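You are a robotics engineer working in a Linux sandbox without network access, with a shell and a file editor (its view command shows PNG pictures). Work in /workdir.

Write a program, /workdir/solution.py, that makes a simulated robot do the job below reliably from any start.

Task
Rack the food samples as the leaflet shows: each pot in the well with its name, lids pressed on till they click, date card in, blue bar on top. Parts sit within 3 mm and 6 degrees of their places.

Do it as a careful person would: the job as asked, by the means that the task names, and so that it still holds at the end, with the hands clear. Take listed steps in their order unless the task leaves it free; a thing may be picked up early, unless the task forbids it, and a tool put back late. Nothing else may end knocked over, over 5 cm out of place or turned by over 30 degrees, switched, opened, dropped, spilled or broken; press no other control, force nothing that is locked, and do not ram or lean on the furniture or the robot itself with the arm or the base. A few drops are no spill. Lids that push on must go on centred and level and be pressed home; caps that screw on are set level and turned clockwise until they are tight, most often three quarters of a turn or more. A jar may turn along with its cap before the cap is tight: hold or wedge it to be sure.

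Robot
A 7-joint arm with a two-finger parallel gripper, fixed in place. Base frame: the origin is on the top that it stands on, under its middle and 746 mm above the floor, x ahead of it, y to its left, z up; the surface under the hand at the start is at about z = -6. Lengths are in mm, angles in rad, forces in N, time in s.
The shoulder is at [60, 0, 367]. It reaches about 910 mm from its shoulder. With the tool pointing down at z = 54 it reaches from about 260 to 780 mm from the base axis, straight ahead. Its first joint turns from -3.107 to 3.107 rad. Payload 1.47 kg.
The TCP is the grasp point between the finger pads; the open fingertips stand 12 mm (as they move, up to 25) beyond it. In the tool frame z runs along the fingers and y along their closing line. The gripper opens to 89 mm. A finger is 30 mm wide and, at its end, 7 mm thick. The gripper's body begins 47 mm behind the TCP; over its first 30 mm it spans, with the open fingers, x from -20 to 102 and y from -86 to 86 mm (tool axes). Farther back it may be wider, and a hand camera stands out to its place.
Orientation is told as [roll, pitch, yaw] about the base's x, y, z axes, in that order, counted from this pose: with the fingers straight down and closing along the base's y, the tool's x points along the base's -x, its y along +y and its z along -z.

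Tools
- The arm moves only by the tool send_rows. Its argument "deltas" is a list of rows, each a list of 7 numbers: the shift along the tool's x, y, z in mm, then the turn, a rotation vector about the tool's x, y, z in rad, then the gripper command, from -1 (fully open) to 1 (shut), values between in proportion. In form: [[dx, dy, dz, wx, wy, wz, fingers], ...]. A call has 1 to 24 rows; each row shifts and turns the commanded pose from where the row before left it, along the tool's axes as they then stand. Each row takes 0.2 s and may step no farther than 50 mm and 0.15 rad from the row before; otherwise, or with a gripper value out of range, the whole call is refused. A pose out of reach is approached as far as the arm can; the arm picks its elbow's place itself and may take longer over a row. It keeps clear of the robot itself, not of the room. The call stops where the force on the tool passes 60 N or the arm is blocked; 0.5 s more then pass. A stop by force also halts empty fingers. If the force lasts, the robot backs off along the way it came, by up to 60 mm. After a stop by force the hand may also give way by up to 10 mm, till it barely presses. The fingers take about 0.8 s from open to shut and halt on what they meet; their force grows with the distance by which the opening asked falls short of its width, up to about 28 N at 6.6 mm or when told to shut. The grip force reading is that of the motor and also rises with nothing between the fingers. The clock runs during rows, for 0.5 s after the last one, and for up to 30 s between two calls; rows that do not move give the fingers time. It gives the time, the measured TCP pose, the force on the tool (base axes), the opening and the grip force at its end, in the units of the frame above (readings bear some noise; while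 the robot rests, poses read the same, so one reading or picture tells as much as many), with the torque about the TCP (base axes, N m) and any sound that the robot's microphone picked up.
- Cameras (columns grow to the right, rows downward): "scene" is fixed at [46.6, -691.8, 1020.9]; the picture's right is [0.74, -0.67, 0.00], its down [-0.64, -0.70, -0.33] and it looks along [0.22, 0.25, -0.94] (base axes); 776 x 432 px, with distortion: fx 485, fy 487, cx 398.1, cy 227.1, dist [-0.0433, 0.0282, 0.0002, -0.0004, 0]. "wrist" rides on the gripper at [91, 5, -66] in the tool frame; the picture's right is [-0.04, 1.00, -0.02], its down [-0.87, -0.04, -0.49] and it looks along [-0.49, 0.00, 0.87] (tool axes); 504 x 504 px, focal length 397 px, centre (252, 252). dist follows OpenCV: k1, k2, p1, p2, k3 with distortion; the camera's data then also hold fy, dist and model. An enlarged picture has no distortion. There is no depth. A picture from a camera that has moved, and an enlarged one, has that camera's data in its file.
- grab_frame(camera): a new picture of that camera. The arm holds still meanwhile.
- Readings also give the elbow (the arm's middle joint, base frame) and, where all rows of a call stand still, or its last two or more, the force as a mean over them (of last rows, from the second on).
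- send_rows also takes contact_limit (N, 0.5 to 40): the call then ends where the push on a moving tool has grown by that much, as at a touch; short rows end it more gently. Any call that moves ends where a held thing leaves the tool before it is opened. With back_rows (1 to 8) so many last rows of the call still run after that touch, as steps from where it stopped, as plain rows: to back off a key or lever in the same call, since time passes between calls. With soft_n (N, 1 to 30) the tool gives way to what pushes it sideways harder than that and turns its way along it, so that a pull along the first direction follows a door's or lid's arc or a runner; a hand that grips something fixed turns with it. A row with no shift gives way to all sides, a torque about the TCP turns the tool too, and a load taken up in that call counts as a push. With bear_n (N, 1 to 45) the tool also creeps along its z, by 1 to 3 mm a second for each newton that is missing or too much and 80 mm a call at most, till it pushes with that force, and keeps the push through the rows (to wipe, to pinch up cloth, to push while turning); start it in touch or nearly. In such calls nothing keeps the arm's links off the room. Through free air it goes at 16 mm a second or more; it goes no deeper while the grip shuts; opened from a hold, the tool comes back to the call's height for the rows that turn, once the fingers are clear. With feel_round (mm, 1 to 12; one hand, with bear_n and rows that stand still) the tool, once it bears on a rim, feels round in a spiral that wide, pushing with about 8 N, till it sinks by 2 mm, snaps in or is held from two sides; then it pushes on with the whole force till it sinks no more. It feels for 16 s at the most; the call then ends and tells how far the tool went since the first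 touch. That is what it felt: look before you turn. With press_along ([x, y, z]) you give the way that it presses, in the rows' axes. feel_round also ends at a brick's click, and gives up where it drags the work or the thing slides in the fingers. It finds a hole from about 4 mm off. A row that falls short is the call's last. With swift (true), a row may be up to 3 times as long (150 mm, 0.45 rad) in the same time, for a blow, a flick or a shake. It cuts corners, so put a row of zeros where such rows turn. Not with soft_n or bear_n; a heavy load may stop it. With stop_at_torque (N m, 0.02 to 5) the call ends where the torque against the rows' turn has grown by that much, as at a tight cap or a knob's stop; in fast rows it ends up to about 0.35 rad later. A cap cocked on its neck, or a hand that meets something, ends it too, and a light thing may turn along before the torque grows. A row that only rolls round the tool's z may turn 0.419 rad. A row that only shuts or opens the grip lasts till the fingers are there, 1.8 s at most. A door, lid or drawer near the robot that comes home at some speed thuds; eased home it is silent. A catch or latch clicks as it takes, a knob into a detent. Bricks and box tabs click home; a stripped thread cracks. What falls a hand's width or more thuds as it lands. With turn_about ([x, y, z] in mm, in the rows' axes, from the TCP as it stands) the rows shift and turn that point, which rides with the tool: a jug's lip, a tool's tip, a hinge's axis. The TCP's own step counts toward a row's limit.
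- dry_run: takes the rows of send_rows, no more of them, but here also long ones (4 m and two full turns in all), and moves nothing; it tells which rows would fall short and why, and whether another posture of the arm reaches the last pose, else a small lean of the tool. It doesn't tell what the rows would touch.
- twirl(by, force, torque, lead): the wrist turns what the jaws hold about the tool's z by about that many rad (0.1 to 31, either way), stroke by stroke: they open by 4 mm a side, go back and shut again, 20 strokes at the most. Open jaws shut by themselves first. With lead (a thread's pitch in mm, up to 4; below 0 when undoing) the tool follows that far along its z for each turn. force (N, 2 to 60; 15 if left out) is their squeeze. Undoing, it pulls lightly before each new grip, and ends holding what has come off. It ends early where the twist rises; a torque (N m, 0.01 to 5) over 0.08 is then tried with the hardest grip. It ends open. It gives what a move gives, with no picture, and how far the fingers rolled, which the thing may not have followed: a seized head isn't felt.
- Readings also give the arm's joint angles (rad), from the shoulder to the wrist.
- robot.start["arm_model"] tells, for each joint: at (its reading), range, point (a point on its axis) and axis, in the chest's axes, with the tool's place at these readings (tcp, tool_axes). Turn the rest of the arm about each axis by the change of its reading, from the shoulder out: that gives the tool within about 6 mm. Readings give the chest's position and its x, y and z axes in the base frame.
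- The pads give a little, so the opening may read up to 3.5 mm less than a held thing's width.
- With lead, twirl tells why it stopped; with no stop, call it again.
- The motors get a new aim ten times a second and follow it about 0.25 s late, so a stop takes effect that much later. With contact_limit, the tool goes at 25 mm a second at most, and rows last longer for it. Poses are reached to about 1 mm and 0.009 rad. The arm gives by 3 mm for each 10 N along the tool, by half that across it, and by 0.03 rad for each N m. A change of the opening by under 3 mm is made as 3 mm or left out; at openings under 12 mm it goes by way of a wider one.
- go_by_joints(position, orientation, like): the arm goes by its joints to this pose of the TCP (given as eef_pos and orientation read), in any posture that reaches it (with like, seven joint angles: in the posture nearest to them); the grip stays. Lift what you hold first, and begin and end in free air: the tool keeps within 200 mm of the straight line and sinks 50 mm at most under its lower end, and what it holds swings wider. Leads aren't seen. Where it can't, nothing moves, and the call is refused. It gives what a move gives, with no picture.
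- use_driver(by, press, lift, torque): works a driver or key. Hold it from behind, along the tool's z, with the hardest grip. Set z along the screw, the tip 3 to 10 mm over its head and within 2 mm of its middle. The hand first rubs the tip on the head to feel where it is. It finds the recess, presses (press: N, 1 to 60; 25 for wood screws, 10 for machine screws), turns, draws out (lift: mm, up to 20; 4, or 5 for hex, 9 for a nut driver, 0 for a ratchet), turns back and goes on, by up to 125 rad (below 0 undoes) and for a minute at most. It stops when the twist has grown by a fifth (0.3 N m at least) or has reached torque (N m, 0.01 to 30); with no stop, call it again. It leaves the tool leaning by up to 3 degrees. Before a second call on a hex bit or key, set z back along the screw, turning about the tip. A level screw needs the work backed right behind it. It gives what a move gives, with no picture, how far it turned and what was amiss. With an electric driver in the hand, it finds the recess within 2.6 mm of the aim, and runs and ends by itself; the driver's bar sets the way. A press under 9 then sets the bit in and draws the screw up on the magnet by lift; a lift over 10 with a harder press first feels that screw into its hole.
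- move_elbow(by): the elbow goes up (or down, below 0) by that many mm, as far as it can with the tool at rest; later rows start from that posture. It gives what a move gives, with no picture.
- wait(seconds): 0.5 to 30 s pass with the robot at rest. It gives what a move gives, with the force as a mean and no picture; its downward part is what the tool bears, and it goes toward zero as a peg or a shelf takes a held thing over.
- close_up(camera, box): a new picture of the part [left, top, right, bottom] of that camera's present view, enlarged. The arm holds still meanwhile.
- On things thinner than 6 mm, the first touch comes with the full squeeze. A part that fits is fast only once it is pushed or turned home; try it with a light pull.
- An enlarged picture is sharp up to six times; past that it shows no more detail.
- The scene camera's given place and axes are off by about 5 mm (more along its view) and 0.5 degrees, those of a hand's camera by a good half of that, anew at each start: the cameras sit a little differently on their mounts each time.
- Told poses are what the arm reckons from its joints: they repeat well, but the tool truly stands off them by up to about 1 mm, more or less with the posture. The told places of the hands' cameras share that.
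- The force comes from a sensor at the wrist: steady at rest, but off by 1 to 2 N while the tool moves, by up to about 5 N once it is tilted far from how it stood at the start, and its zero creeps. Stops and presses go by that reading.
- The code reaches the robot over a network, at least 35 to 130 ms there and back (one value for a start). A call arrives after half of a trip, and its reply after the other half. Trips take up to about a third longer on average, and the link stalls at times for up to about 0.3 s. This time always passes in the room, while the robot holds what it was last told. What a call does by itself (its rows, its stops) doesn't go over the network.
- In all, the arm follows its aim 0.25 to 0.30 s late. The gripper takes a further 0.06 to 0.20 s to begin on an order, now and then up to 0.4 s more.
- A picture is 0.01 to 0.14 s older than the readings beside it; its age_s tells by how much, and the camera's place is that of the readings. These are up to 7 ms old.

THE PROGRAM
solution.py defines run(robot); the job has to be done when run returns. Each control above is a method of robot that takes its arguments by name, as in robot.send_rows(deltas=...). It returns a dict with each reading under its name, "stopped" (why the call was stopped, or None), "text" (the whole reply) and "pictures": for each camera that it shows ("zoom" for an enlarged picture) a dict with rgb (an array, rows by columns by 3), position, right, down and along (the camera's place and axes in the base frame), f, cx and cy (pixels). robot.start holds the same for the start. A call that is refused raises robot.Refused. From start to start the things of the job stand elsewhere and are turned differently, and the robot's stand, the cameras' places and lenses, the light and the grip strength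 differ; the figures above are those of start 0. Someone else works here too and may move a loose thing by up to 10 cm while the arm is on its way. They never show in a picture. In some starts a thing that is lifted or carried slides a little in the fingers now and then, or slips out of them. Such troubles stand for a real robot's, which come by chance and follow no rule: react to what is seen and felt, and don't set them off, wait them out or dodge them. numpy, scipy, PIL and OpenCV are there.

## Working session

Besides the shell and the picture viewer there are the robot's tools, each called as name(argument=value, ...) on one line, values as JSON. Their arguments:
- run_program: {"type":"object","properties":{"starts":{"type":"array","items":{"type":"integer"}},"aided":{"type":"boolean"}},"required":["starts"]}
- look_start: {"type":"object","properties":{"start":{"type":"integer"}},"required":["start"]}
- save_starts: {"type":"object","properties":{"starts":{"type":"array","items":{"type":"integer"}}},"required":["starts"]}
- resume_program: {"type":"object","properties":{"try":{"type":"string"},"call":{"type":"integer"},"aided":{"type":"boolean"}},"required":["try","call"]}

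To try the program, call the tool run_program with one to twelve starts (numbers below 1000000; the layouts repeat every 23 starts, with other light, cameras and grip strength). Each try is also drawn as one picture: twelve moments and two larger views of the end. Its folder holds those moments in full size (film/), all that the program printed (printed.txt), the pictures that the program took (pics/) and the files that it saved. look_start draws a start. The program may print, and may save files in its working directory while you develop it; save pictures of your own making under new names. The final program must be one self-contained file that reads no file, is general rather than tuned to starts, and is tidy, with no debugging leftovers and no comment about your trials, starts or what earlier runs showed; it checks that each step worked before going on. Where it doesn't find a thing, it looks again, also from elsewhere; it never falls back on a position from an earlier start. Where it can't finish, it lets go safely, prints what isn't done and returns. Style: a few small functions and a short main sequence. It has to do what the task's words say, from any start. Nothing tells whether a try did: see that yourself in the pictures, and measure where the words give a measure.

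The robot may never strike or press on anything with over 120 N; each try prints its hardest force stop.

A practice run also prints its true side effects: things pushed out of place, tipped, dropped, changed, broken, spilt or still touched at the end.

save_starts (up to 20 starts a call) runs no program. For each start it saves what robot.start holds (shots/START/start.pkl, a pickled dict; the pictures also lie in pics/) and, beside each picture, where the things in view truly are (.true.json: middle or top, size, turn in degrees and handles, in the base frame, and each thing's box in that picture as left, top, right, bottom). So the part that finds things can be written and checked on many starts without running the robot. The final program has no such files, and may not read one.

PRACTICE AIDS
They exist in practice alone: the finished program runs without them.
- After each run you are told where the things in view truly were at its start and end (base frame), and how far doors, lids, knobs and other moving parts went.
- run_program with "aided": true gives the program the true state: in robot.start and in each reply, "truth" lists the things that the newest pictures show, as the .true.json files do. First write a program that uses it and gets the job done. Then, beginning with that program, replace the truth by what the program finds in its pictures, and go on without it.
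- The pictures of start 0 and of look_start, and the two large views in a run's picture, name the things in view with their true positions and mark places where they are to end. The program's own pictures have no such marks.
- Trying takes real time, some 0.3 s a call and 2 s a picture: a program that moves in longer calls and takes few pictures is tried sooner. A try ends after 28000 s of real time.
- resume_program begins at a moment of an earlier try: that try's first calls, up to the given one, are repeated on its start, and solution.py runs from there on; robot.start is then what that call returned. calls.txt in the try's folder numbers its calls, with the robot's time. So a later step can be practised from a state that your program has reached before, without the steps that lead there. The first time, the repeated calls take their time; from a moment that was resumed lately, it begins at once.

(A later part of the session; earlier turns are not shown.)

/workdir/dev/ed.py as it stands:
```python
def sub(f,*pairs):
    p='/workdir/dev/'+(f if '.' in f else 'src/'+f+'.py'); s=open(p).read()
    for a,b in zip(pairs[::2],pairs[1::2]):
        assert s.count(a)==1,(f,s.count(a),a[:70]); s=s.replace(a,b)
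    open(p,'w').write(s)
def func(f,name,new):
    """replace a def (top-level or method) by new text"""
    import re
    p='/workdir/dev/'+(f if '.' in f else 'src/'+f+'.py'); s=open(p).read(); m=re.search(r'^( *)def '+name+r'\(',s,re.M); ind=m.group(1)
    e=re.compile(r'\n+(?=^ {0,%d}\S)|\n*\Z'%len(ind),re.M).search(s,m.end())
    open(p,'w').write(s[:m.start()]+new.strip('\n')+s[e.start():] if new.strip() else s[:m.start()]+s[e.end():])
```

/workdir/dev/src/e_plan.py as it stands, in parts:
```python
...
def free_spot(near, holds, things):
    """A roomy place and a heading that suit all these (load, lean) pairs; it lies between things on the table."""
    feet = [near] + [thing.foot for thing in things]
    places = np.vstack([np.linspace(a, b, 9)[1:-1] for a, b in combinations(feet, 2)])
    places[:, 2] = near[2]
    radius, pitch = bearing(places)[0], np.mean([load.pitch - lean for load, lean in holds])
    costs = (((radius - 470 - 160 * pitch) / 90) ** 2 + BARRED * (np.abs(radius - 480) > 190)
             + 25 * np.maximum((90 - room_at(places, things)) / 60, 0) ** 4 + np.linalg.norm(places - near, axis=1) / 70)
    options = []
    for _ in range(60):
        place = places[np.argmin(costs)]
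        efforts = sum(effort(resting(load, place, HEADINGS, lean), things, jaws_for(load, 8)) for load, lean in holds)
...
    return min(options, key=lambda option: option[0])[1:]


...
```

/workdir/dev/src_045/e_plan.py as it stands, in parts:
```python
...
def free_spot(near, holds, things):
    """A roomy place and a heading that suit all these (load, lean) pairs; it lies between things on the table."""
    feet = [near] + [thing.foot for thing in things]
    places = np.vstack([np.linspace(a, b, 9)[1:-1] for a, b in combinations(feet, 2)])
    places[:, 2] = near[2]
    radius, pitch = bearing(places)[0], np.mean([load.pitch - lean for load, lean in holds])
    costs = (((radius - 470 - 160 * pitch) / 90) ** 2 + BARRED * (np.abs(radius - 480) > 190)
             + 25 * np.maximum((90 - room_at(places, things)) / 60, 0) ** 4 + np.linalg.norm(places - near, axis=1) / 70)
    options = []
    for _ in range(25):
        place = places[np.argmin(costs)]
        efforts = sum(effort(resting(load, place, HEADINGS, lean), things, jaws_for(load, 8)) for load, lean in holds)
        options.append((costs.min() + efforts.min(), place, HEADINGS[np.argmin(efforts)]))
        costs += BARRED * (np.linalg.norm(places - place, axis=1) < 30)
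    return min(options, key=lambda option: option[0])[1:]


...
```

```bash
cd /workdir/dev && python3 - <<'E'
from ed import *
sub('e_plan','for _ in range(25):','for _ in range(60):','costs.min() + efforts.min()','costs.min() + 2 * efforts.min()','axis=1) < 30)','axis=1) < 40)')
E
python3 t75.py
```

```text
82 18 lid -2 bar 313 0.9 330 1.1
38 18 lid -5 rack 553 1.2 152 1.0
37 0 lid -2 rack 425 2.0 58 1.1
21 22 lid 14 lid 300 1.2 425 1.1
21 22 lid 14 lid 300 1.2 328 1.1
15 15 lid 8 rack 377 -1.2 438 1.1
15 15 lid 8 rack 377 -1.2 298 1.1
14 2 lid 11 rice 390 2.1 159 1.1
14 2 lid 11 rice 390 2.1 108 1.1
9 8 lid 12 rack 448 -0.9 86 1.1
8 7 lid 15 rack 420 -1.2 31 1.1
8 7 lid 10 rack 482 -0.8 169 1.1
7 13 lid 3 rack 617 1.4 324 1.1
7 13 lid 3 rack 617 1.4 51 1.1
92 gap pct [ 3.  13.  17.5] dist [327.5 457.7]
```

```bash
cd /workdir/dev && wc -l src/*.py && cat mk.sh && cat src/a_motion.py src/b_camera.py src/c_things.py
```

```text
  208 src/a_motion.py
  168 src/b_camera.py
  221 src/c_things.py
  183 src/d_find.py
   80 src/d_lost.py
  236 src/e_plan.py
  193 src/f_bench.py
  349 src/g_task.py
 1638 total
#!/bin/sh
# mk.sh [final] : builds solution.py (with the debug wrapper unless "final")
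cd /workdir/dev
if [ "$1" = final ]; then cat src/*.py | grep -v '# DEV$' > ../solution.py; else cat src/*.py dbg.py > ../solution.py; fi
python3 -m py_compile ../solution.py && wc -l ../solution.py
"""Racks the food samples: pots into their wells, lids clicked on, date card in, keeper bar on top.

Lengths are in mm. A pose of the hand is (x, y, z, heading, pitch): the hand camera stands out toward
the heading, the fingers lean that way by the pitch, and their closing line is always level.
"""
from dataclasses import dataclass, field, replace
from itertools import combinations, product

import cv2
import numpy as np
from scipy import ndimage
from scipy.optimize import least_squares, linear_sum_assignment
from scipy.sparse.csgraph import dijkstra
from scipy.spatial import cKDTree
from scipy.spatial.transform import Rotation

# ---------------------------------------------------------------- the robot

SHOULDER = np.array([60.0, 0.0, 367.0])
WRIST_BACK, WRIST_ASIDE = 247.0, 76.0
WRIST_NEAR, WRIST_FAR = 165.0, 644.0
FULL_OPEN = 88.9
MAX_SPIN = 2.7
QUARTER = np.pi / 2
UP = np.array([0.0, 0.0, 1.0])


class Trouble(Exception):
    """A step did not work."""


def wrap(angle):
    return (angle + np.pi) % (2 * np.pi) - np.pi


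def nearest_turn(yaw, near):
    """The yaw or its opposite, whichever is nearer to another."""
    return near + wrap(2 * (yaw - near)) / 2


def way(angle):
    return np.stack([np.cos(angle), np.sin(angle), 0 * angle], -1)


def turn(yaw, pitch=0.0, roll=0.0):
    angles = np.stack(np.broadcast_arrays(roll, pitch, yaw), -1)
    return Rotation.from_euler("xyz", angles.reshape(-1, 3)).as_matrix().reshape(*angles.shape, 3)


def axes(pose):
    """The tool's axes (columns) at one pose or at many."""
    return turn(pose[..., 3], -pose[..., 4], np.pi)


def bearing(point):
    """Distance and direction from the arm's first joint."""
    x, y = point[..., 0] - SHOULDER[0], point[..., 1]
    return np.hypot(x, y), np.arctan2(y, x)


def spin(pose):
    """How far the last joint stands from the middle of its range."""
    return wrap(pose[..., 3] - bearing(pose)[1])


def wrist(pose):
    return pose[..., :3] - WRIST_BACK * axes(pose)[..., 2]


def stretch(pose):
    """The distance from the shoulder to the end of the forearm."""
    along, arm = axes(pose)[..., 2], wrist(pose) - SHOULDER
    ahead = np.sum(arm * along, -1)
    aside = np.linalg.norm(arm - ahead[..., None] * along, axis=-1)
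    return np.hypot(ahead, aside - WRIST_ASIDE)


def shifted(pose, step):
    return pose + step @ np.eye(3, 5)


def raised_to(pose, height):
    return shifted(pose, (height - pose[2]) * UP)


def backed(pose, distance):
    return shifted(pose, -distance * axes(pose)[..., 2])


def sweep(start, end, count=20):
    """Poses from start to end round the base, the last joint keeping off its stop."""
    ends = [np.r_[bearing(p), p[2], spin(p), p[4]] for p in (start, end)]
    reach, angle, z, twist, pitch = np.linspace(*ends, count).T
    return np.c_[SHOULDER[0] + reach * np.cos(angle), reach * np.sin(angle), z, angle + twist, pitch]


class Arm:
    """Turns poses into rows and keeps the last readings."""

    def __init__(self, robot):
        self.robot = robot
        self.width = FULL_OPEN
        self.sounds = ""
        self.note(robot.start, resync=True)

    def note(self, reply, resync=False):
        self.reply = reply
        self.sounds += str(reply.get("heard", ""))
        self.at = np.array(reply["eef_pos"], float)
        self.axes = turn(*reply["orientation"][::-1]) @ np.diag([-1.0, 1.0, -1.0])
        if resync:
            self.aim, self.aim_axes = self.at, self.axes
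        elif reply["stopped"]:
            self.aim = self.at
            self.trust_axes(0.0 if "measured" in reply["stopped"] else 0.015)
        return reply["stopped"]

    @property
    def pose(self):
        yaw, pitch, _ = Rotation.from_matrix(self.axes).as_euler("ZYX")
        return np.r_[self.at, yaw, -pitch]

    @property
    def holds(self):
        return self.reply["opening"] > self.width + (1.5 if self.width else 0.2)

    @property
    def is_twisted(self):
        """Whether the elbow has drifted aside or the wrist has turned over."""
        joints = np.abs(self.reply["joint angles"])
        return joints[2] > 0.9 or joints[4] > 1.2

    def short_of(self, pose):
        return np.linalg.norm(self.at - pose[:3])

    def row(self, step=(0, 0, 0), twist=(0, 0, 0)):
        return [float(v) for v in (*step, *twist, 1 - 2 * self.width / FULL_OPEN)]

    def rows_to(self, poses, pace):
        """The rows through these poses, and the aim after each."""
        rows, aims, at, now = [], [], self.aim, self.aim_axes
        for pose in np.atleast_2d(poses):
            step, twist = pose[:3] - at, Rotation.from_matrix(now.T @ axes(pose)).as_rotvec()
            count = 1 + int(max(np.linalg.norm(step) / pace, np.linalg.norm(twist) / 0.145))
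            for _ in range(count):
                rows.append(self.row(now.T @ step / count, twist / count))
                at, now = at + step / count, now @ Rotation.from_rotvec(twist / count).as_matrix()
                aims.append((at, now))
        return rows, aims

    def send(self, poses, pace=40.0, **options):
        """Moves through the poses; gives the reason of a stop, if there was one."""
        rows, aims = self.rows_to(poses, pace)
        for first in range(0, len(rows), 24):
            self.aim, self.aim_axes = aims[first:first + 24][-1]
            if self.note(self.robot.send_rows(deltas=rows[first:first + 24], **options)) or self.short_of(self.aim) > 20:
                break
        return self.reply["stopped"]

    def move(self, poses, pace=40.0):
        """A move through free air, which has to arrive."""
        goal = np.atleast_2d(poses)[-1]
        if not self.send(poses, pace) and 3 < self.short_of(goal) < 30:
            self.rest()
            self.send(goal, pace)
        if self.reply["stopped"] or self.short_of(goal) > 6:
            raise Trouble(f"the hand did not arrive ({self.note(self.reply, resync=True) or 'out of reach'})")

    def touch(self, pose, force=3.0, pace=4.0):
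        """Goes gently toward the pose and tells whether it met something."""
        return bool(self.send(pose, pace, contact_limit=force))

    def stay(self, count=1, **options):
        return self.note(self.robot.send_rows(deltas=[self.row()] * count, **options))

    def rest(self):
        """Lets the arm settle in free air, where it shows how true the reckoned aim is."""
        self.stay()
        self.aim = self.aim + (self.at - self.aim) * np.where(np.abs(self.at - self.aim) > 1.2, 1.0, 0.3)
        self.trust_axes(0.012)

    def trust_axes(self, limit):
        if np.abs(self.axes - self.aim_axes).max() > limit:
            self.aim_axes = self.axes

    def feel_round(self):
        """Bears down lightly and feels round for a seat."""
        self.stay(3, bear_n=6, feel_round=4, press_along=(-UP @ self.axes).tolist())
        self.note(self.reply, resync=True)

    def grip(self, width):
        """Sets the fingers and gives the opening that they came to."""
        self.width = min(width, FULL_OPEN)
        self.stay()
        return self.reply["opening"]

    def unwind(self, pose):
        """Goes to a pose in free air in the plain posture, elbow up, or else as near to it as it can."""
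        like = [float(bearing(pose)[1]), 0.0, 0.0, 1.8, 0.0, 1.0, float(-spin(pose))]
        angles = Rotation.from_matrix(axes(pose) @ np.diag([-1.0, 1.0, -1.0])).as_euler("xyz")
        try:
            reply = self.robot.go_by_joints(position=pose[:3].tolist(), orientation=angles.tolist(), like=like)
        except self.robot.Refused:
            self.send(sweep(self.pose, pose)[1:])
            return self.note(self.reply, resync=True)
        self.aim, self.aim_axes = pose[:3], axes(pose)
        self.note(reply)


# ---------------------------------------------------------------- pictures

PLAN_STEP = 2.0


def fingertip(opening):
    """How far the fingertips stand beyond the TCP; they swing on links of 55 mm."""
    return np.sqrt(55.0 ** 2 - (opening / 2 - 9) ** 2) - 30


def ramp(value, low, high):
    return np.clip((value - low) / (high - low), 0, 1)


class View:
    """A picture of the hand camera. mount corrects its told place (mm) and axes (mrad)."""

    def __init__(self, picture, tool_axes, opening, mount, white):
        self.picture, self.tool_axes = picture, tool_axes
        self.rgb = np.float32(picture["rgb"] / white)
        self.remount(mount)
        self.clear = self.beside_fingers(opening)

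    def remount(self, mount):
        told = np.stack([self.picture[key] for key in ("right", "down", "along")], 1)
        self.eye = self.picture["position"] + self.tool_axes @ mount[:3]
        self.axes = told @ Rotation.from_rotvec(mount[3:] / 1000).as_matrix()

    def beside_fingers(self, opening):
        mask = np.ones(self.rgb.shape[:2], np.uint8)
        for side in (-1, 1):
            corners = [(x, side * (opening / 2 + y), fingertip(opening) - back) for x in (-18, 18)
                       for y, back in ((-2, -3), (10, -3), (-2, 55), (40, 55))]
            pixels = self.project(self.picture["tcp"] + corners @ self.tool_axes.T)
            cv2.fillConvexPoly(mask, cv2.convexHull(pixels.astype(np.int32)), 0)
        return mask

    def project(self, points):
        local = (points - self.eye) @ self.axes
        middle = np.array([self.picture["cx"], self.picture["cy"]]) - 0.5
        return middle + self.picture["f"] * local[..., :2] / np.maximum(local[..., 2:], 1.0)

    def magnification(self, point):
        return self.picture["f"] / np.linalg.norm(point - self.eye)

    def ground(self, height):
        """The point of the level plane at this height that each pixel looks at."""
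        rows, columns = np.indices(self.clear.shape) + 0.5
        rays = np.dstack([columns - self.picture["cx"], rows - self.picture["cy"], 0 * rows + self.picture["f"]]) @ self.axes.T
        return self.eye + rays * (height - self.eye[2]) / np.minimum(rays[..., 2:], -1)

    def sample(self, image, points):
        """The values of a map over the picture where it shows these points."""
        return ndimage.map_coordinates(np.float32(image), np.moveaxis(self.project(points), -1, 0)[::-1], order=1)

    def read(self, pixels):
        """The colours at a table of pixels, and which of them are in plain sight."""
        pixels = np.clip(pixels, -9, 9999).astype(np.float32)
        return (cv2.remap(self.rgb, pixels, None, cv2.INTER_LINEAR, borderMode=cv2.BORDER_REPLICATE),
                cv2.remap(self.clear, pixels, None, cv2.INTER_NEAREST) > 0)

    def colours(self, points):
        rgb, seen = self.read(self.project(points).reshape(-1, points.shape[-2], 2))
        return rgb.reshape(points.shape), seen.reshape(points.shape[:-1])

    def plan(self, height):
        """The picture laid onto the level plane at this height: points, colours, what is in sight."""
        far = (height - self.eye[2]) / min(self.axes[2, 2], -0.3)
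        line = np.arange(-0.7 * far - 40, 0.7 * far + 40, PLAN_STEP)
        x, y, _ = self.eye + far * self.axes[:, 2]
        points = np.stack(np.meshgrid(x + line, y + line, height), -1)[:, :, 0]
        return (points, *self.colours(points))

    def edges(self, outline, reach, contrast):
        """Looks across an outline for the picture's edges: their pixels, normals and which were found."""
        points, along, outward = outline
        pixels = self.project(points)
        normal = (self.project(points + along) - pixels)[:, ::-1] * [1, -1]
        normal /= np.linalg.norm(normal, axis=1, keepdims=True) + 1e-9
        normal[np.sum((self.project(points + outward) - pixels) * normal, 1) < 0] *= -1
        scale = self.picture["f"] / np.median(np.linalg.norm(points - self.eye, axis=1))
        steps = np.arange(-1, 1.001, 0.25 / max(reach * scale, 2)) * max(reach * scale, 2)
        line = pixels[:, None] + steps[:, None] * normal[:, None]
        aside = normal[:, None, ::-1] * [1, -1]
        inner, outer = (np.mean([self.read(line + side * normal[:, None] + k * aside)[0] for k in (-1, 0, 1)], 0)
                        for side in (-1, 1))
        strength = ndimage.gaussian_filter1d(contrast(inner, outer), 2, axis=1, mode="nearest")
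        best = np.argmax(strength * (1 - 0.3 * (steps / steps[0]) ** 2), 1)
        rows = np.arange(len(best))
        seen = self.read(line)[1].all(1)
        found = seen & (strength[rows, best] > 1) & (best > 0) & (best < len(steps) - 1)
        return line[rows, best], normal, found, seen


def tones(rgb):
    """Hue in degrees, saturation and brightness."""
    hsv = cv2.cvtColor(np.float32(rgb).reshape(-1, 1, 3), cv2.COLOR_RGB2HSV).reshape(np.shape(rgb))
    return np.moveaxis(hsv, -1, 0)


def tint(hue, saturation):
    """A colour as a point of the colour wheel."""
    return saturation * np.exp(1j * np.radians(hue))


def any_step(inner, outer):
    return np.linalg.norm(np.log((outer + 15) / (inner + 15)), axis=-1) / 0.06


def dark_inside(inner, outer):
    return np.log((outer.mean(-1) + 60) / (inner.mean(-1) + 60)) / 0.04


def light_inside(inner, outer):
    return dark_inside(outer, inner)


def pale_inside(inner, outer):
    return (tones(outer + 10)[1] - tones(inner + 10)[1]) / 0.05


def tinted(*weights):
    """A contrast for things whose red, green and blue stand out from the ground with these weights."""
    return lambda inner, outer: np.log((inner + 25) / (outer + 25)) @ weights


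def circle(middle, radius, angles=np.linspace(0, 2 * np.pi, 36, endpoint=False)):
    """A level circle as an outline: points, directions along it and directions outward."""
    return np.stack([middle + radius * way(angles), way(angles + np.pi / 2), way(angles)])


def stroke(start, end, outward, count=10):
    start, end = np.array(start, float), np.array(end, float)
    points = start + np.linspace(0.08, 0.92, count)[:, None] * (end - start)
    return np.stack(np.broadcast_arrays(points, (end - start) / np.linalg.norm(end - start), outward))


def oblong(middle, a, b, counts=(12, 3)):
    """The outline of a rectangle with the half sides a and b (vectors)."""
    middle, a, b = np.array(middle, float), np.array(a, float), np.array(b, float)
    return np.hstack([stroke(middle + v - u, middle + v + u, v / np.linalg.norm(v), n)
                      for u, w, n in ((a, b, counts[0]), (b, a, counts[1])) for v in (w, -w)])


def fit(views, model, guess, leeway, reaches):
    """Moves a model's numbers till its outlines lie on the pictures' edges.

    model(numbers, view) gives (outline, contrast) pairs; reaches are the search widths of the rounds.
    Gives the numbers and the share of the visible outline that matches.
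    """
    guess = numbers = np.array(guess, float)
    for reach in reaches:
        marks = [[view.edges(outline, reach, contrast) for outline, contrast in model(numbers, view)] for view in views]

        def misses(values):
            return np.concatenate([[]] + [np.sum((view.project(outline[0]) - pixels) * normal, 1)[found]
                                          for view, parts in zip(views, marks)
                                          for (outline, _), (pixels, normal, found, _) in zip(model(values, view), parts)])

        def costs(values):
            miss, width = misses(values), max(0.6, reach / 3)
            return np.r_[np.sign(miss) * np.sqrt(np.log1p((miss / width) ** 2)), (values - guess) / leeway]

        numbers = least_squares(costs, numbers, x_scale=leeway, max_nfev=15, ftol=1e-4).x
    visible = sum(part[3].sum() for parts in marks for part in parts)
    return numbers, np.sum(np.abs(misses(numbers)) < 1.5) / max(visible, 20)



# ---------------------------------------------------------------- the things
# Shapes are given for a rack whose wells are 58 mm apart; all parts share the rack's scale.
# A thing's own frame has its origin under its middle; x runs along the rack and the card, and across the bar.

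FOODS = ("stew", "rice", "peas", "beetroot", "custard")
ROUND = ("pot", "lid")
WELL_PITCH, WELL_RADIUS, BLOCK_TOP = 58.0, 20.7, 34.0
SLOT = np.array([0.0, 45.0, 36.0])
WELLS = np.array([[WELL_PITCH * i, 0.0, BLOCK_TOP] for i in range(-2, 3)])
STRIPS = WELLS + [0.0, -38.5, -26.5]
LEAFLET_LEAN = 0.505

# Boxes with rounded corners: x, y, half length, half width, corner radius, bottom, top.
HOLDER = (0, 45, 36.4, 9, 0, 5.8, 36)
SOLIDS = {
    "pot": [(0, 0, 0, 0, 21, 0, 56)],
    "lid": [(0, 0, 0, 0, 24.4, 0, 13.5)],
    "card": [(0, 0, 28, 1.5, 0, 0, 110)],
    "stand": [(0, 0, 40, 22, 0, 0, 24)],
    "bar": [(0, 0, 16, 170, 0, 0, 9), (0, 0, 0, 0, 12, 0, 31)],
    "rack": [(0, -2, 172, 60, 0, 0, 6), (0, 0, 147, 30, 0, 0, 34), HOLDER,
             (-158, 0, 0, 0, 7, 0, 89), (158, 0, 0, 0, 7, 0, 89)],
    "leaflet": [(0, 0, 210, 4, 0, 0, 297)],
    "wall": [(0, 710, 2000, 500, 0, -500, 2000)],
    "robot": [(-3, 48, 138, 173, 0, 68, 100), (0, 0, 0, 0, 105, -20, 100), (60, 0, 0, 0, 70, 100, 430),
              (-110, 180, 0, 0, 40, 100, 1200)],
}
# How a thing is held: its width, the height of the grip on it, and how far the fingertips reach below that.
GRIPS = {"pot": (42.0, 49.5, 19.0), "lid": (48.7, 8.0, 5.5), "card": (3.0, 94.0, 18.0), "bar": (24.0, 21.0, 8.5)}
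# How far it may slide down between the fingers and still be held.
HANGS = {"pot": 25.0, "lid": 11.0, "card": 32.0, "bar": 18.0}


@dataclass(eq=False)
class Thing:
    name: str
    foot: np.ndarray
    yaw: float = 0.0
    scale: float = 1.0
    pitch: float = 0.0
    roll: float = 0.0
    fallen: bool = False
    contents: list = field(default_factory=list)
    vain_grasps: list = field(default_factory=list)

    @property
    def kind(self):
        return "pot" if self.name in FOODS else self.name

    @property
    def has_sides(self):
        return self.kind not in ROUND or self.pitch != 0

    @property
    def axes(self):
        return turn(self.yaw, self.pitch, self.roll)

    @property
    def middle(self):
        return self.at(SOLIDS[self.kind][0][6] / 2 * UP)

    def at(self, points):
        return self.foot + self.scale * np.asarray(points) @ self.axes.T

    def local(self, points):
        return (points - self.foot) @ self.axes / self.scale

    def outline(self, *parts):
        outline = np.hstack(parts)
        return np.stack([self.at(outline[0]), *(outline[1:] @ self.axes.T)])

    def nudged(self, change):
        """A copy that is moved along its own x, y, z and turned by yaw, pitch and roll."""
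        yaw, pitch, roll = np.add([self.yaw, self.pitch, self.roll], change[3:])
        return Thing(self.name, self.foot + turn(self.yaw) @ change[:3], yaw, self.scale, pitch, roll)

    def contents_at(self, place):
        """Where its contents are if it stands at that place."""
        return [replace(part, foot=place.at(self.local(part.foot)), yaw=part.yaw + place.yaw - self.yaw)
                for part in self.contents]

    def settle(self, place):
        for part, moved in zip(self.contents + [self], self.contents_at(place) + [place]):
            part.foot, part.yaw, part.pitch = moved.foot, moved.yaw, moved.pitch * (abs(moved.pitch) > 0.2)

    def distance(self, points):
        """How far the points are from the thing; below zero inside it."""
        boxes, local = np.array(SOLIDS[self.kind]), self.local(points)[..., None, :]
        off = np.abs(local[..., :2] - boxes[:, :2]) - boxes[:, 2:4]
        beside = beyond(off[..., 0], off[..., 1]) - boxes[:, 4]
        over = np.maximum(boxes[:, 5] - local[..., 2], local[..., 2] - boxes[:, 6])
        return self.scale * beyond(beside, over).min(-1)


def card_in(stand, rack):
    """The card in its stand, turned as little as can be from the rack."""
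    return Thing("card", stand.at([0, 0, 3.85]), nearest_turn(stand.yaw, rack.yaw), stand.scale)


def beyond(a, b):
    return np.hypot(np.maximum(a, 0), np.maximum(b, 0)) + np.minimum(np.maximum(a, b), 0)


def box_outline(eye, box):
    """The silhouette of a box as seen from the eye."""
    x, y, length, width, _, bottom, top = box
    middle, half = np.array([x, y, (top + bottom) / 2]), np.array([length, width, (top - bottom) / 2])
    faces = np.vstack([np.eye(3), -np.eye(3)])
    shown = faces @ (eye - middle) > np.abs(faces) @ half
    strokes = []
    for front, back in product(faces[shown], faces[~shown]):
        edge, along = middle + (front + back) * half, np.cross(front, back) * half
        if along.any():
            strokes.append(stroke(edge - along, edge + along, front + back, 3 + int(np.abs(along).max() / 4)))
    return np.hstack(strokes)


def drum_outline(eye, heights, radii):
    """The silhouette of a round thing: its flanks, and the far side of an end that is in sight or else its near side."""
    facing, half = np.arctan2(eye[1], eye[0]), np.arccos(min(radii[0] / np.hypot(*eye[:2]), 1))
    spread = np.linspace(-0.95, 0.95, 20)
    near, far = facing + half * spread[1:-1], facing + np.pi + (np.pi - half) * spread
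    parts = [circle(heights[0] * UP, radii[0], far if eye[2] < heights[0] else near),
             circle(heights[-1] * UP, radii[-1], far if eye[2] > heights[-1] else near)]
    for side in way(facing + np.array([-half, half])):
        low, high = (radii[i] * side + heights[i] * UP for i in (0, 1))
        parts.append(stroke(low, high, side, int(heights[1] / 4)))
    return np.hstack(parts if half > 0.3 else parts[1:2])


BLOCK_EDGES = oblong([0, 0, BLOCK_TOP], [146.8, 0, 0], [0, 30, 0], (40, 12))
PLATE_EDGES = oblong([0, -1.5, 5.8], [172, 0, 0], [0, 59.6, 0], (30, 14))
STRIP_EDGES = np.hstack([oblong(strip, [26.5, 0, 0], [0, 3.3, 0], (3, 3)) for strip in STRIPS])
SLOT_EDGES = oblong(SLOT, [29, 0, 0], [0, 2.3, 0], (12, 3))
WELL_EDGES = np.hstack([circle(well, WELL_RADIUS) for well in WELLS])
LEAFLET_EDGES = oblong([0, 0, 150], [210, 0, 0], [0, 0, 148], (12, 10))
BAR_EDGES = oblong([0, 0, 9], [0, 170, 0], [15.8, 0, 0], (18, 8))
FOOD_EDGE = circle(40.3 * UP, 18.3)
RED, BLUE = tinted(10, -10, 0), tinted(-10, 0, 10)


def outlines(thing, view):
    """The edges that a thing shows in a view, in its own frame, each with its kind of contrast."""
    eye = thing.local(view.eye)
    if thing.kind == "rack":
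        return [(WELL_EDGES, dark_inside), (SLOT_EDGES, dark_inside), (BLOCK_EDGES, any_step),
                (box_outline(eye, HOLDER), BLUE), (STRIP_EDGES, dark_inside), (PLATE_EDGES, any_step)]
    if thing.kind == "pot":
        food = FOOD_EDGE[:, FOOD_EDGE[2] @ eye * np.sign(eye[2] - 40) < 10]
        return [(drum_outline(eye, (1, 42, 55.8), (19.6, 19.6, 20.3)), any_step), (food, any_step)]
    if thing.kind == "lid":
        return [(drum_outline(eye, (0, 13.2), (24.2, 23.8)), RED)]
    if thing.kind == "leaflet":
        return [(LEAFLET_EDGES, any_step)]
    if thing.kind == "bar":
        return [(BAR_EDGES, BLUE), (drum_outline(eye, (9, 29), (11.8, 11.8)), any_step)]
    box = box_outline(eye, SOLIDS[thing.kind][0])
    if thing.kind == "stand":
        card = box_outline(eye, (0, 0, 28, 1.5, 0, 24, 114))
        return [(box[:, in_sight(thing.at(box[0]), view, [card_in(thing, thing)])], any_step), (card, pale_inside)]
    return [(box, light_inside)]


def in_sight(points, view, others):
    """Which points no other thing hides from the camera."""
    rays = points + np.geomspace(0.025, 0.7, 30)[:, None, None] * (view.eye - points)
    return np.all([np.ones(len(points))] + [other.distance(rays).min(0) > 1 for other in others], 0)


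def refine(thing, views, leeway, reaches=(6, 4, 2, 1.2), hiding=()):
    """Fits a thing to the pictures, within a leeway for its x, y, z, yaw, pitch and roll."""
    shapes = {view: [(shape[:, seen], contrast) for shape, contrast in outlines(thing, view)
                     if (seen := in_sight(thing.at(shape[0]), view, hiding)).any()] for view in views}
    free = np.eye(6)[np.nonzero(leeway)]

    def model(values, view):
        moved = thing.nudged(values @ free)
        return [(moved.outline(shape), contrast) for shape, contrast in shapes[view]]

    values, match = fit(views, model, np.zeros(len(free)), free @ leeway, reaches)
    return thing.nudged(values @ free), match


def best_fit(thing, views, leeway, reaches, hiding):
    """Fits a thing that rests on its foot. The card may lean either way, and it misleads the first guess at its stand."""
    leans = (-0.055, 0.0, 0.055) if thing.kind in ("card", "stand") else (0.0,)
    offsets = (-16, -8, 0, 8, 16) if thing.kind == "stand" else (0,)
    return max((refine(thing.nudged([0, offset + 12 * lean, 0, 0, 0, lean]), views, (*leeway, 0, leans[-1] / 2), reaches, hiding)
                for offset, lean in product(offsets, leans)), key=lambda pair: pair[1])


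def held_lid(lid, view):
    """Fits a lid between the fingers, against which its flanks show well."""
    view.clear[:] = 1
    return refine(lid, [view], (2, 0.7, 4, 0, 0, 0), (4, 2, 1))[0]


def held_card(card, view):
    """Fits the card between the fingers. It is seen edge on, and the two corners of that edge tell how far it has slid."""
    card = refine(card, [view], (0, 1, 0, 0, 0, 0.02), (3, 2, 1))[0]
    slides = np.mgrid[-7:7:0.2, 0:1, -34:3:0.2].reshape(3, -1).T
    score = -(slides[:, 0] / (1.2 - 0.04 * slides[:, 2])) ** 2
    for height, outward, swing in ((0, -1.5, 1.0), (110, 0.4, 0.5)):
        corner = slides * [swing, 0, 1] + np.array([[[27.8, y, height]] for y in (-0.6, 0, 0.6)])
        score += light_inside(*(view.colours(card.at(corner + side * outward * UP))[0].mean(0) for side in (-1, 1)))
    return refine(replace(card, foot=card.at(slides[np.argmax(score)])), [view], (0, 1, 0, 0, 0, 0.02), (2, 1))[0]


def calibrate(views, rack):
    """Fits the rack and the camera's mount together to views from several sides."""
    def model(values, view):
        view.remount(values[5:])
        moved = Thing("rack", values[:3], *values[3:5])
        return [(moved.outline(shape), contrast) for shape, contrast in outlines(moved, view)]

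    leeway, values = [20, 20, 20, 0.1, 0.1, 3, 3, 3, 5, 5, 5], [*rack.foot, rack.yaw, rack.scale]
    values, _ = fit(views, lambda *case: model(*case)[:1], values + [0] * 6, leeway, (14, 10, 6))
    values, match = fit(views, lambda *case: model(*case)[:3], [*values[:5]] + [0] * 6, leeway, (6, 4, 3, 1.5, 1.5))
    return Thing("rack", values[:3], *values[3:5]), values[5:], match
```

```bash
cd /workdir/dev && cat src/e_plan.py
```

```text
# ---------------------------------------------------------------- choosing poses and ways
# A load is a thing in the hand's frame: origin at the TCP, x toward the camera, z against the fingers.

HEADINGS = np.linspace(-np.pi, np.pi, 24, endpoint=False)
PITCHES = np.arange(-8, 12) / 10
BARRED = 1000.0
HOVER = 70.0
# The room between each finger and a thing that is to be taken: as a rule, and in a crowded place.
WIDE, NARROW = 11.0, 4.0
# The further room that the empty and the carrying hand give to some things.
BERTHS = {"robot": (7.0, 7.0), "card": (0.0, 14.0), "leaflet": (0.0, 8.0)}


def hand_frame(pose):
    return turn(pose[..., 3], -pose[..., 4])


def in_room(load, pose):
    return Thing(load.name, pose[:3] + hand_frame(pose) @ load.foot, pose[3] + load.yaw, load.scale, load.pitch - pose[4])


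def in_hand(thing, pose):
    return Thing(thing.name, (thing.foot - pose[:3]) @ hand_frame(pose), wrap(thing.yaw - pose[3]), thing.scale,
                 thing.pitch + pose[4])


def grip_on(thing, pitch):
    """The load that a thing makes when the fingers take it with this pitch against its own axis."""
    width, height, depth = thing.scale * np.array(GRIPS[thing.kind])
    corner = 0.0
    if thing.kind in ("lid", "bar"):
        corner = np.clip(-30 * pitch, -9, 9)
        depth = (depth - (15 - abs(corner)) * abs(np.sin(pitch))) / np.cos(pitch)
    else:
        depth *= 0.4 if thing.pitch else max(np.cos(pitch) ** 2, 0.4)
    foot = [corner, 0, depth - fingertip(width)] - height * turn(0.0, pitch)[:, 2]
    return Thing(thing.name, foot, 0.0, thing.scale, pitch)


def poses_for(load, foot, yaws, lean=0.0):
    """The poses that hold a load with its foot at a point and with this lean, one for each yaw."""
    poses = np.stack(np.broadcast_arrays(*foot.T, yaws - load.yaw, load.pitch - lean), -1)
    return shifted(poses, -hand_frame(poses) @ load.foot)


def resting(load, place, yaws, lean):
    """The poses at which a round load rests on a place of the table, upright or on its side."""
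    radius, _, height = load.scale * np.array(SOLIDS[load.kind][0][4:])
    return poses_for(load, place + radius * abs(np.sin(lean)) * UP - height / 2 * np.sin(lean) * way(yaws), yaws, lean)


def grasps_of(thing, load, flip):
    """The poses that take a thing as this load; a thing that is not round from above, from one of its two sides."""
    yaws = np.array([thing.yaw + np.pi * flip]) if thing.has_sides else HEADINGS
    return poses_for(load, thing.foot, yaws, thing.pitch * (-1) ** flip)


def balls(width, load):
    """Balls (x, y, z, radius) that cover the hand and its load."""
    y, tip = width / 2, -fingertip(width)
    side = [(x, y + 4, tip + 4, 4) for x in (-12, 0, 12)] + [(x, y + 7, tip + 22, 7) for x in (-9, 9)]
    side += [(0, y + 15, tip + 45, 16), (0, y + 22, tip + 71, 20), (0, 20, 66, 22), (0, 28, 105, 42), (0, 10, 160, 55),
             (0, 0, 230, 65), (92, 5, 78, 27), (56, 0, 85, 24)]
    parts = [side, np.multiply(side, [1, -1, 1, 1])]
    if load:
        _, _, length, breadth, corner, bottom, top = SOLIDS[load.kind][0]
        lines = [np.linspace(-half, half, 3 + int(half / 8)) for half in (length + 0.8 * corner, breadth + 0.8 * corner)]
        level, points = np.r_[0, 0, 0, 0, load.pitch], list(product(*lines, (bottom - HANGS[load.kind], bottom, top)))
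        parts.append(in_room(load, level).at(points) @ hand_frame(level) @ np.eye(3, 4))
    return np.vstack(parts)


def clearance(poses, things, width, load=None):
    """The least gap between the hand and the things, for each pose."""
    cover = balls(width, load)
    middles = poses[..., None, :3] + cover[:, :3] @ hand_frame(poses).swapaxes(-1, -2)
    return np.min([(thing.distance(middles) - cover[:, 3]).min(-1) - BERTHS.get(thing.kind, (0, 0))[bool(load)]
                   for thing in things], 0)


def strain(poses):
    """How awkward poses are for the arm."""
    reach, twist = stretch(poses), np.abs(spin(poses))
    radius, angle = bearing(wrist(poses))
    askew = np.abs(wrap(angle - bearing(poses)[1]))
    barred = (reach < WRIST_NEAR) | (reach > WRIST_FAR) | (twist > MAX_SPIN) | (radius < 190)
    return (BARRED * barred + 6 * ramp(reach, 250, WRIST_NEAR) ** 2 + 4 * ramp(reach, 625, WRIST_FAR)
            + 3 * ramp(radius, 290, 190) + 8 * ramp(angle, 1.85, 2.2) + 12 * ramp(askew, 0.35, 0.8)
            + 2 * (twist / MAX_SPIN) ** 3)


def effort(poses, things, width):
    """The cost of working at poses: strain, and crowding there and on the way in."""
    steps = np.stack([backed(poses, distance) for distance in (0, HOVER / 2, HOVER)])
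    gap = clearance(steps, things, width).min(0)
    return strain(steps).max(0) + 5 * ramp(gap, 25, 0) ** 2 + 33 * ramp(gap, 2, -8) + BARRED * (gap < -8)


def jaws_for(thing, spare):
    return thing.scale * GRIPS[thing.kind][0] + 2 * spare


def easiest(grasps, thing, things):
    costs = np.minimum(effort(grasps, things, jaws_for(thing, WIDE)), effort(grasps, things, jaws_for(thing, NARROW)) + 12)
    for vain in thing.vain_grasps:
        costs += 15 * ramp(np.linalg.norm(wrist(grasps) - wrist(vain), axis=1) + 100 * np.abs(wrap(grasps[:, 3] - vain[3])), 90, 0)
    return costs.min(), grasps[np.argmin(costs)]


def plan_grasp(thing, seat, things, caution=1):
    """The best load and pose to take a thing with, and its pose at the seat: None if it needs a new grip first.

    The greater the caution, the more an easy way of taking it counts.
    """
    options = []
    ends = (0, 40) if thing.pitch and thing.kind == "pot" else (0,)  # a fallen pot may be taken near either end
    twists = (0, -0.6, 0.6, -1.2, 1.2) if thing.kind == "bar" else (0,)  # and the bar's round knob from any side
    for pitch, flip, end, twist in product(PITCHES, (0, 1), ends, twists):
        load = grip_on(thing, pitch + thing.pitch * (-1) ** flip)
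        load.foot, load.yaw = load.at(end * UP), twist
        taking, grasp = easiest(grasps_of(thing, load, flip), thing, things)
        pose = poses_for(load, seat.foot, seat.yaw + np.pi * flip)
        seating = effort(pose, things, jaws_for(thing, 5)) + 25 * abs(pitch) + 8 * abs(twist)
        options.append((taking + end / 10, seating, load, grasp, pose))
    detour = 0 if thing.pitch else min(option[1] for option in options) + (4 if thing.kind in ROUND else BARRED)
    options += [(taking, detour + 3 * abs(grasp[4]), load, grasp, None) for taking, _, load, grasp, _ in options]
    taking, seating, load, grasp, pose = min(options, key=lambda option: caution * option[0] + option[1])
    if taking + seating >= BARRED:
        raise Trouble(f"no way to take the {thing.name}")
    return load, grasp, pose


def room_at(points, things):
    return np.min([thing.distance(points) for thing in things], 0)


def free_spot(near, holds, things):
    """A roomy place and a heading that suit all these (load, lean) pairs; it lies between things on the table."""
    feet = [near] + [thing.foot for thing in things]
    places = np.vstack([np.linspace(a, b, 9)[1:-1] for a, b in combinations(feet, 2)])
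    places[:, 2] = near[2]
    radius, pitch = bearing(places)[0], np.mean([load.pitch - lean for load, lean in holds])
    costs = (((radius - 470 - 160 * pitch) / 90) ** 2 + BARRED * (np.abs(radius - 480) > 190)
             + 25 * np.maximum((90 - room_at(places, things)) / 60, 0) ** 4 + np.linalg.norm(places - near, axis=1) / 70)
    options = []
    for _ in range(60):
        place = places[np.argmin(costs)]
        efforts = sum(effort(resting(load, place, HEADINGS, lean), things, jaws_for(load, 8)) for load, lean in holds)
        options.append((costs.min() + 2 * efforts.min(), place, HEADINGS[np.argmin(efforts)]))
        costs += BARRED * (np.linalg.norm(places - place, axis=1) < 40)
    return min(options, key=lambda option: option[0])[1:]


def lane(start, goal, things):
    """Points on the table from start to goal: round the things where that is not far, and wide of the tall ones."""
    lines = [np.arange(min(ends) - 165, max(ends) + 165, 10.0) for ends in zip(start[:2], goal[:2])]
    points = np.vstack([[*goal[:2], start[2]], start, list(product(*lines, start[2:]))])
    radius = bearing(points)[0]
    toll = 1 + 60 * ramp(radius, 300, 100) + 5 * ramp(radius, 680, 900)
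    for height, berth, weight in ((5, 45, 4), (50, 50, 8), (85, 70, 16), (280, 165, 600)):
        toll += weight * ramp(room_at(points + height * UP, things), berth, 15)
    tree = cKDTree(points)
    links = tree.sparse_distance_matrix(tree, 23.0, output_type="coo_matrix")
    links.data *= toll[links.row] + toll[links.col]
    onward, path = dijkstra(links, indices=0, return_predecessors=True)[1], [1]
    while path[-1]:
        path.append(onward[path[-1]])
    return points[path]


def lengths(steps):
    return np.r_[0, np.cumsum(steps)]


def low_carry(start, goal, things, load, table):
    """Poses that carry a round thing low over the table, where a fall does the least harm."""
    first, last = in_room(load, start), in_room(load, goal)
    feet = lane(np.r_[first.foot[:2], table], last.foot, things)
    gone = lengths(np.linalg.norm(np.diff(feet, axis=0), axis=1))
    slopes = [end.foot[2] - 1.5 * np.maximum(apart - 45, 0) for end, apart in ((first, gone), (last, gone[-1] - gone))]
    feet[:, 2] = np.maximum(np.max(slopes, 0), table + HANGS[load.kind] + 10)
    twists = [spin(pose) + bearing(pose)[1] - bearing(end.foot)[1] for pose, end in ((start, first), (goal, last))]
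    twist, lean = (np.interp(gone, gone[[0, -1]], ends) for ends in (twists, (first.pitch, last.pitch)))
    return poses_for(load, feet, bearing(feet)[1] + twist, lean)


def drawn_in(poses, things):
    """The poses, moved toward the base where the hand would come near the wall."""
    walls = [thing for thing in things if thing.name == "wall"]
    for _ in walls * 3:
        short = np.maximum(25 - clearance(poses, walls, FULL_OPEN), 0)
        poses = shifted(poses, -short[..., None] * way(bearing(poses)[1]))
    return poses


def within_reach(poses, leeway):
    """The poses, moved toward the base by up to the leeway where the arm would be too short."""
    return shifted(poses, -np.clip(stretch(poses) - 632, 0, leeway)[..., None] * way(bearing(poses)[1]))


def off_base(pose, things, width, load):
    """The pose moved out from the base, and as far up as it takes to be clear there."""
    radius, angle = bearing(pose)
    poses = shifted(pose, (260 - radius) * way(angle) + np.arange(0.0, 200.0, 10.0)[:, None] * UP)
    return poses[np.argmax(np.minimum(clearance(poses, things, width, load), 10 if load else 35))]


def way_out(pose, things, width, load):
    """The nearest pose at this height from which a load can rise past the robot's plate, which overhangs the table."""
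    distances = np.arange(0.0, 200.0, 10.0)
    poses = shifted(pose, distances[:, None, None] * way(HEADINGS))
    over = np.min([clearance(shifted(poses, lift * UP), things[:1], width, load) for lift in (25, 50, 75)], 0)
    beside = np.minimum.accumulate(clearance(poses, things, width, load))
    costs = distances[:, None] + 30 * np.maximum(18 - over, 0) + 30 * np.maximum(min(beside[0, 0], 12) - beside, 0)
    return poses.reshape(-1, 5)[np.argmin(costs + strain(poses))]


def route(poses, things, width, load):
    """Evenly spaced poses along these, raised wherever the hand or its load would come near a thing."""
    stride, margin = (20.0, 10.0) if load else (38.0, 35.0)
    steps = np.diff(poses, axis=0)
    gone = lengths(np.maximum(np.linalg.norm(steps[:, :3], axis=1), 280 * np.hypot(*steps[:, 3:].T)))
    lifts, index = np.arange(0.0, 300.0, 10.0), np.arange(2 + int(gone[-1] / stride))
    path = np.stack([np.interp(index * gone[-1] / index[-1], gone, column) for column in poses.T], 1)
    path = drawn_in(path, things)
    if not load and len(path) > 4:
        path[:, 2] = np.maximum(path[:, 2], 130)
    leeway = 10.0 * np.minimum(index, index[::-1])
    gaps = clearance(within_reach(shifted(path[:, None], lifts[:, None] * UP), leeway[:, None]), things, width, load)
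    wanted = np.minimum(gaps[0, 0] + 0.25 * stride * index, gaps[-1, 0] + 0.25 * stride * index[::-1])
    wanted = np.minimum(np.minimum(wanted, margin), gaps.max(1)) - 0.5
    need = lifts[np.argmax(gaps >= wanted[:, None], 1)]
    path[:, 2] += np.max(need - stride * np.maximum(np.abs(index - index[:, None]) - 1, 0), 1)
    return np.vstack([within_reach(path, leeway), poses[-1]])
```

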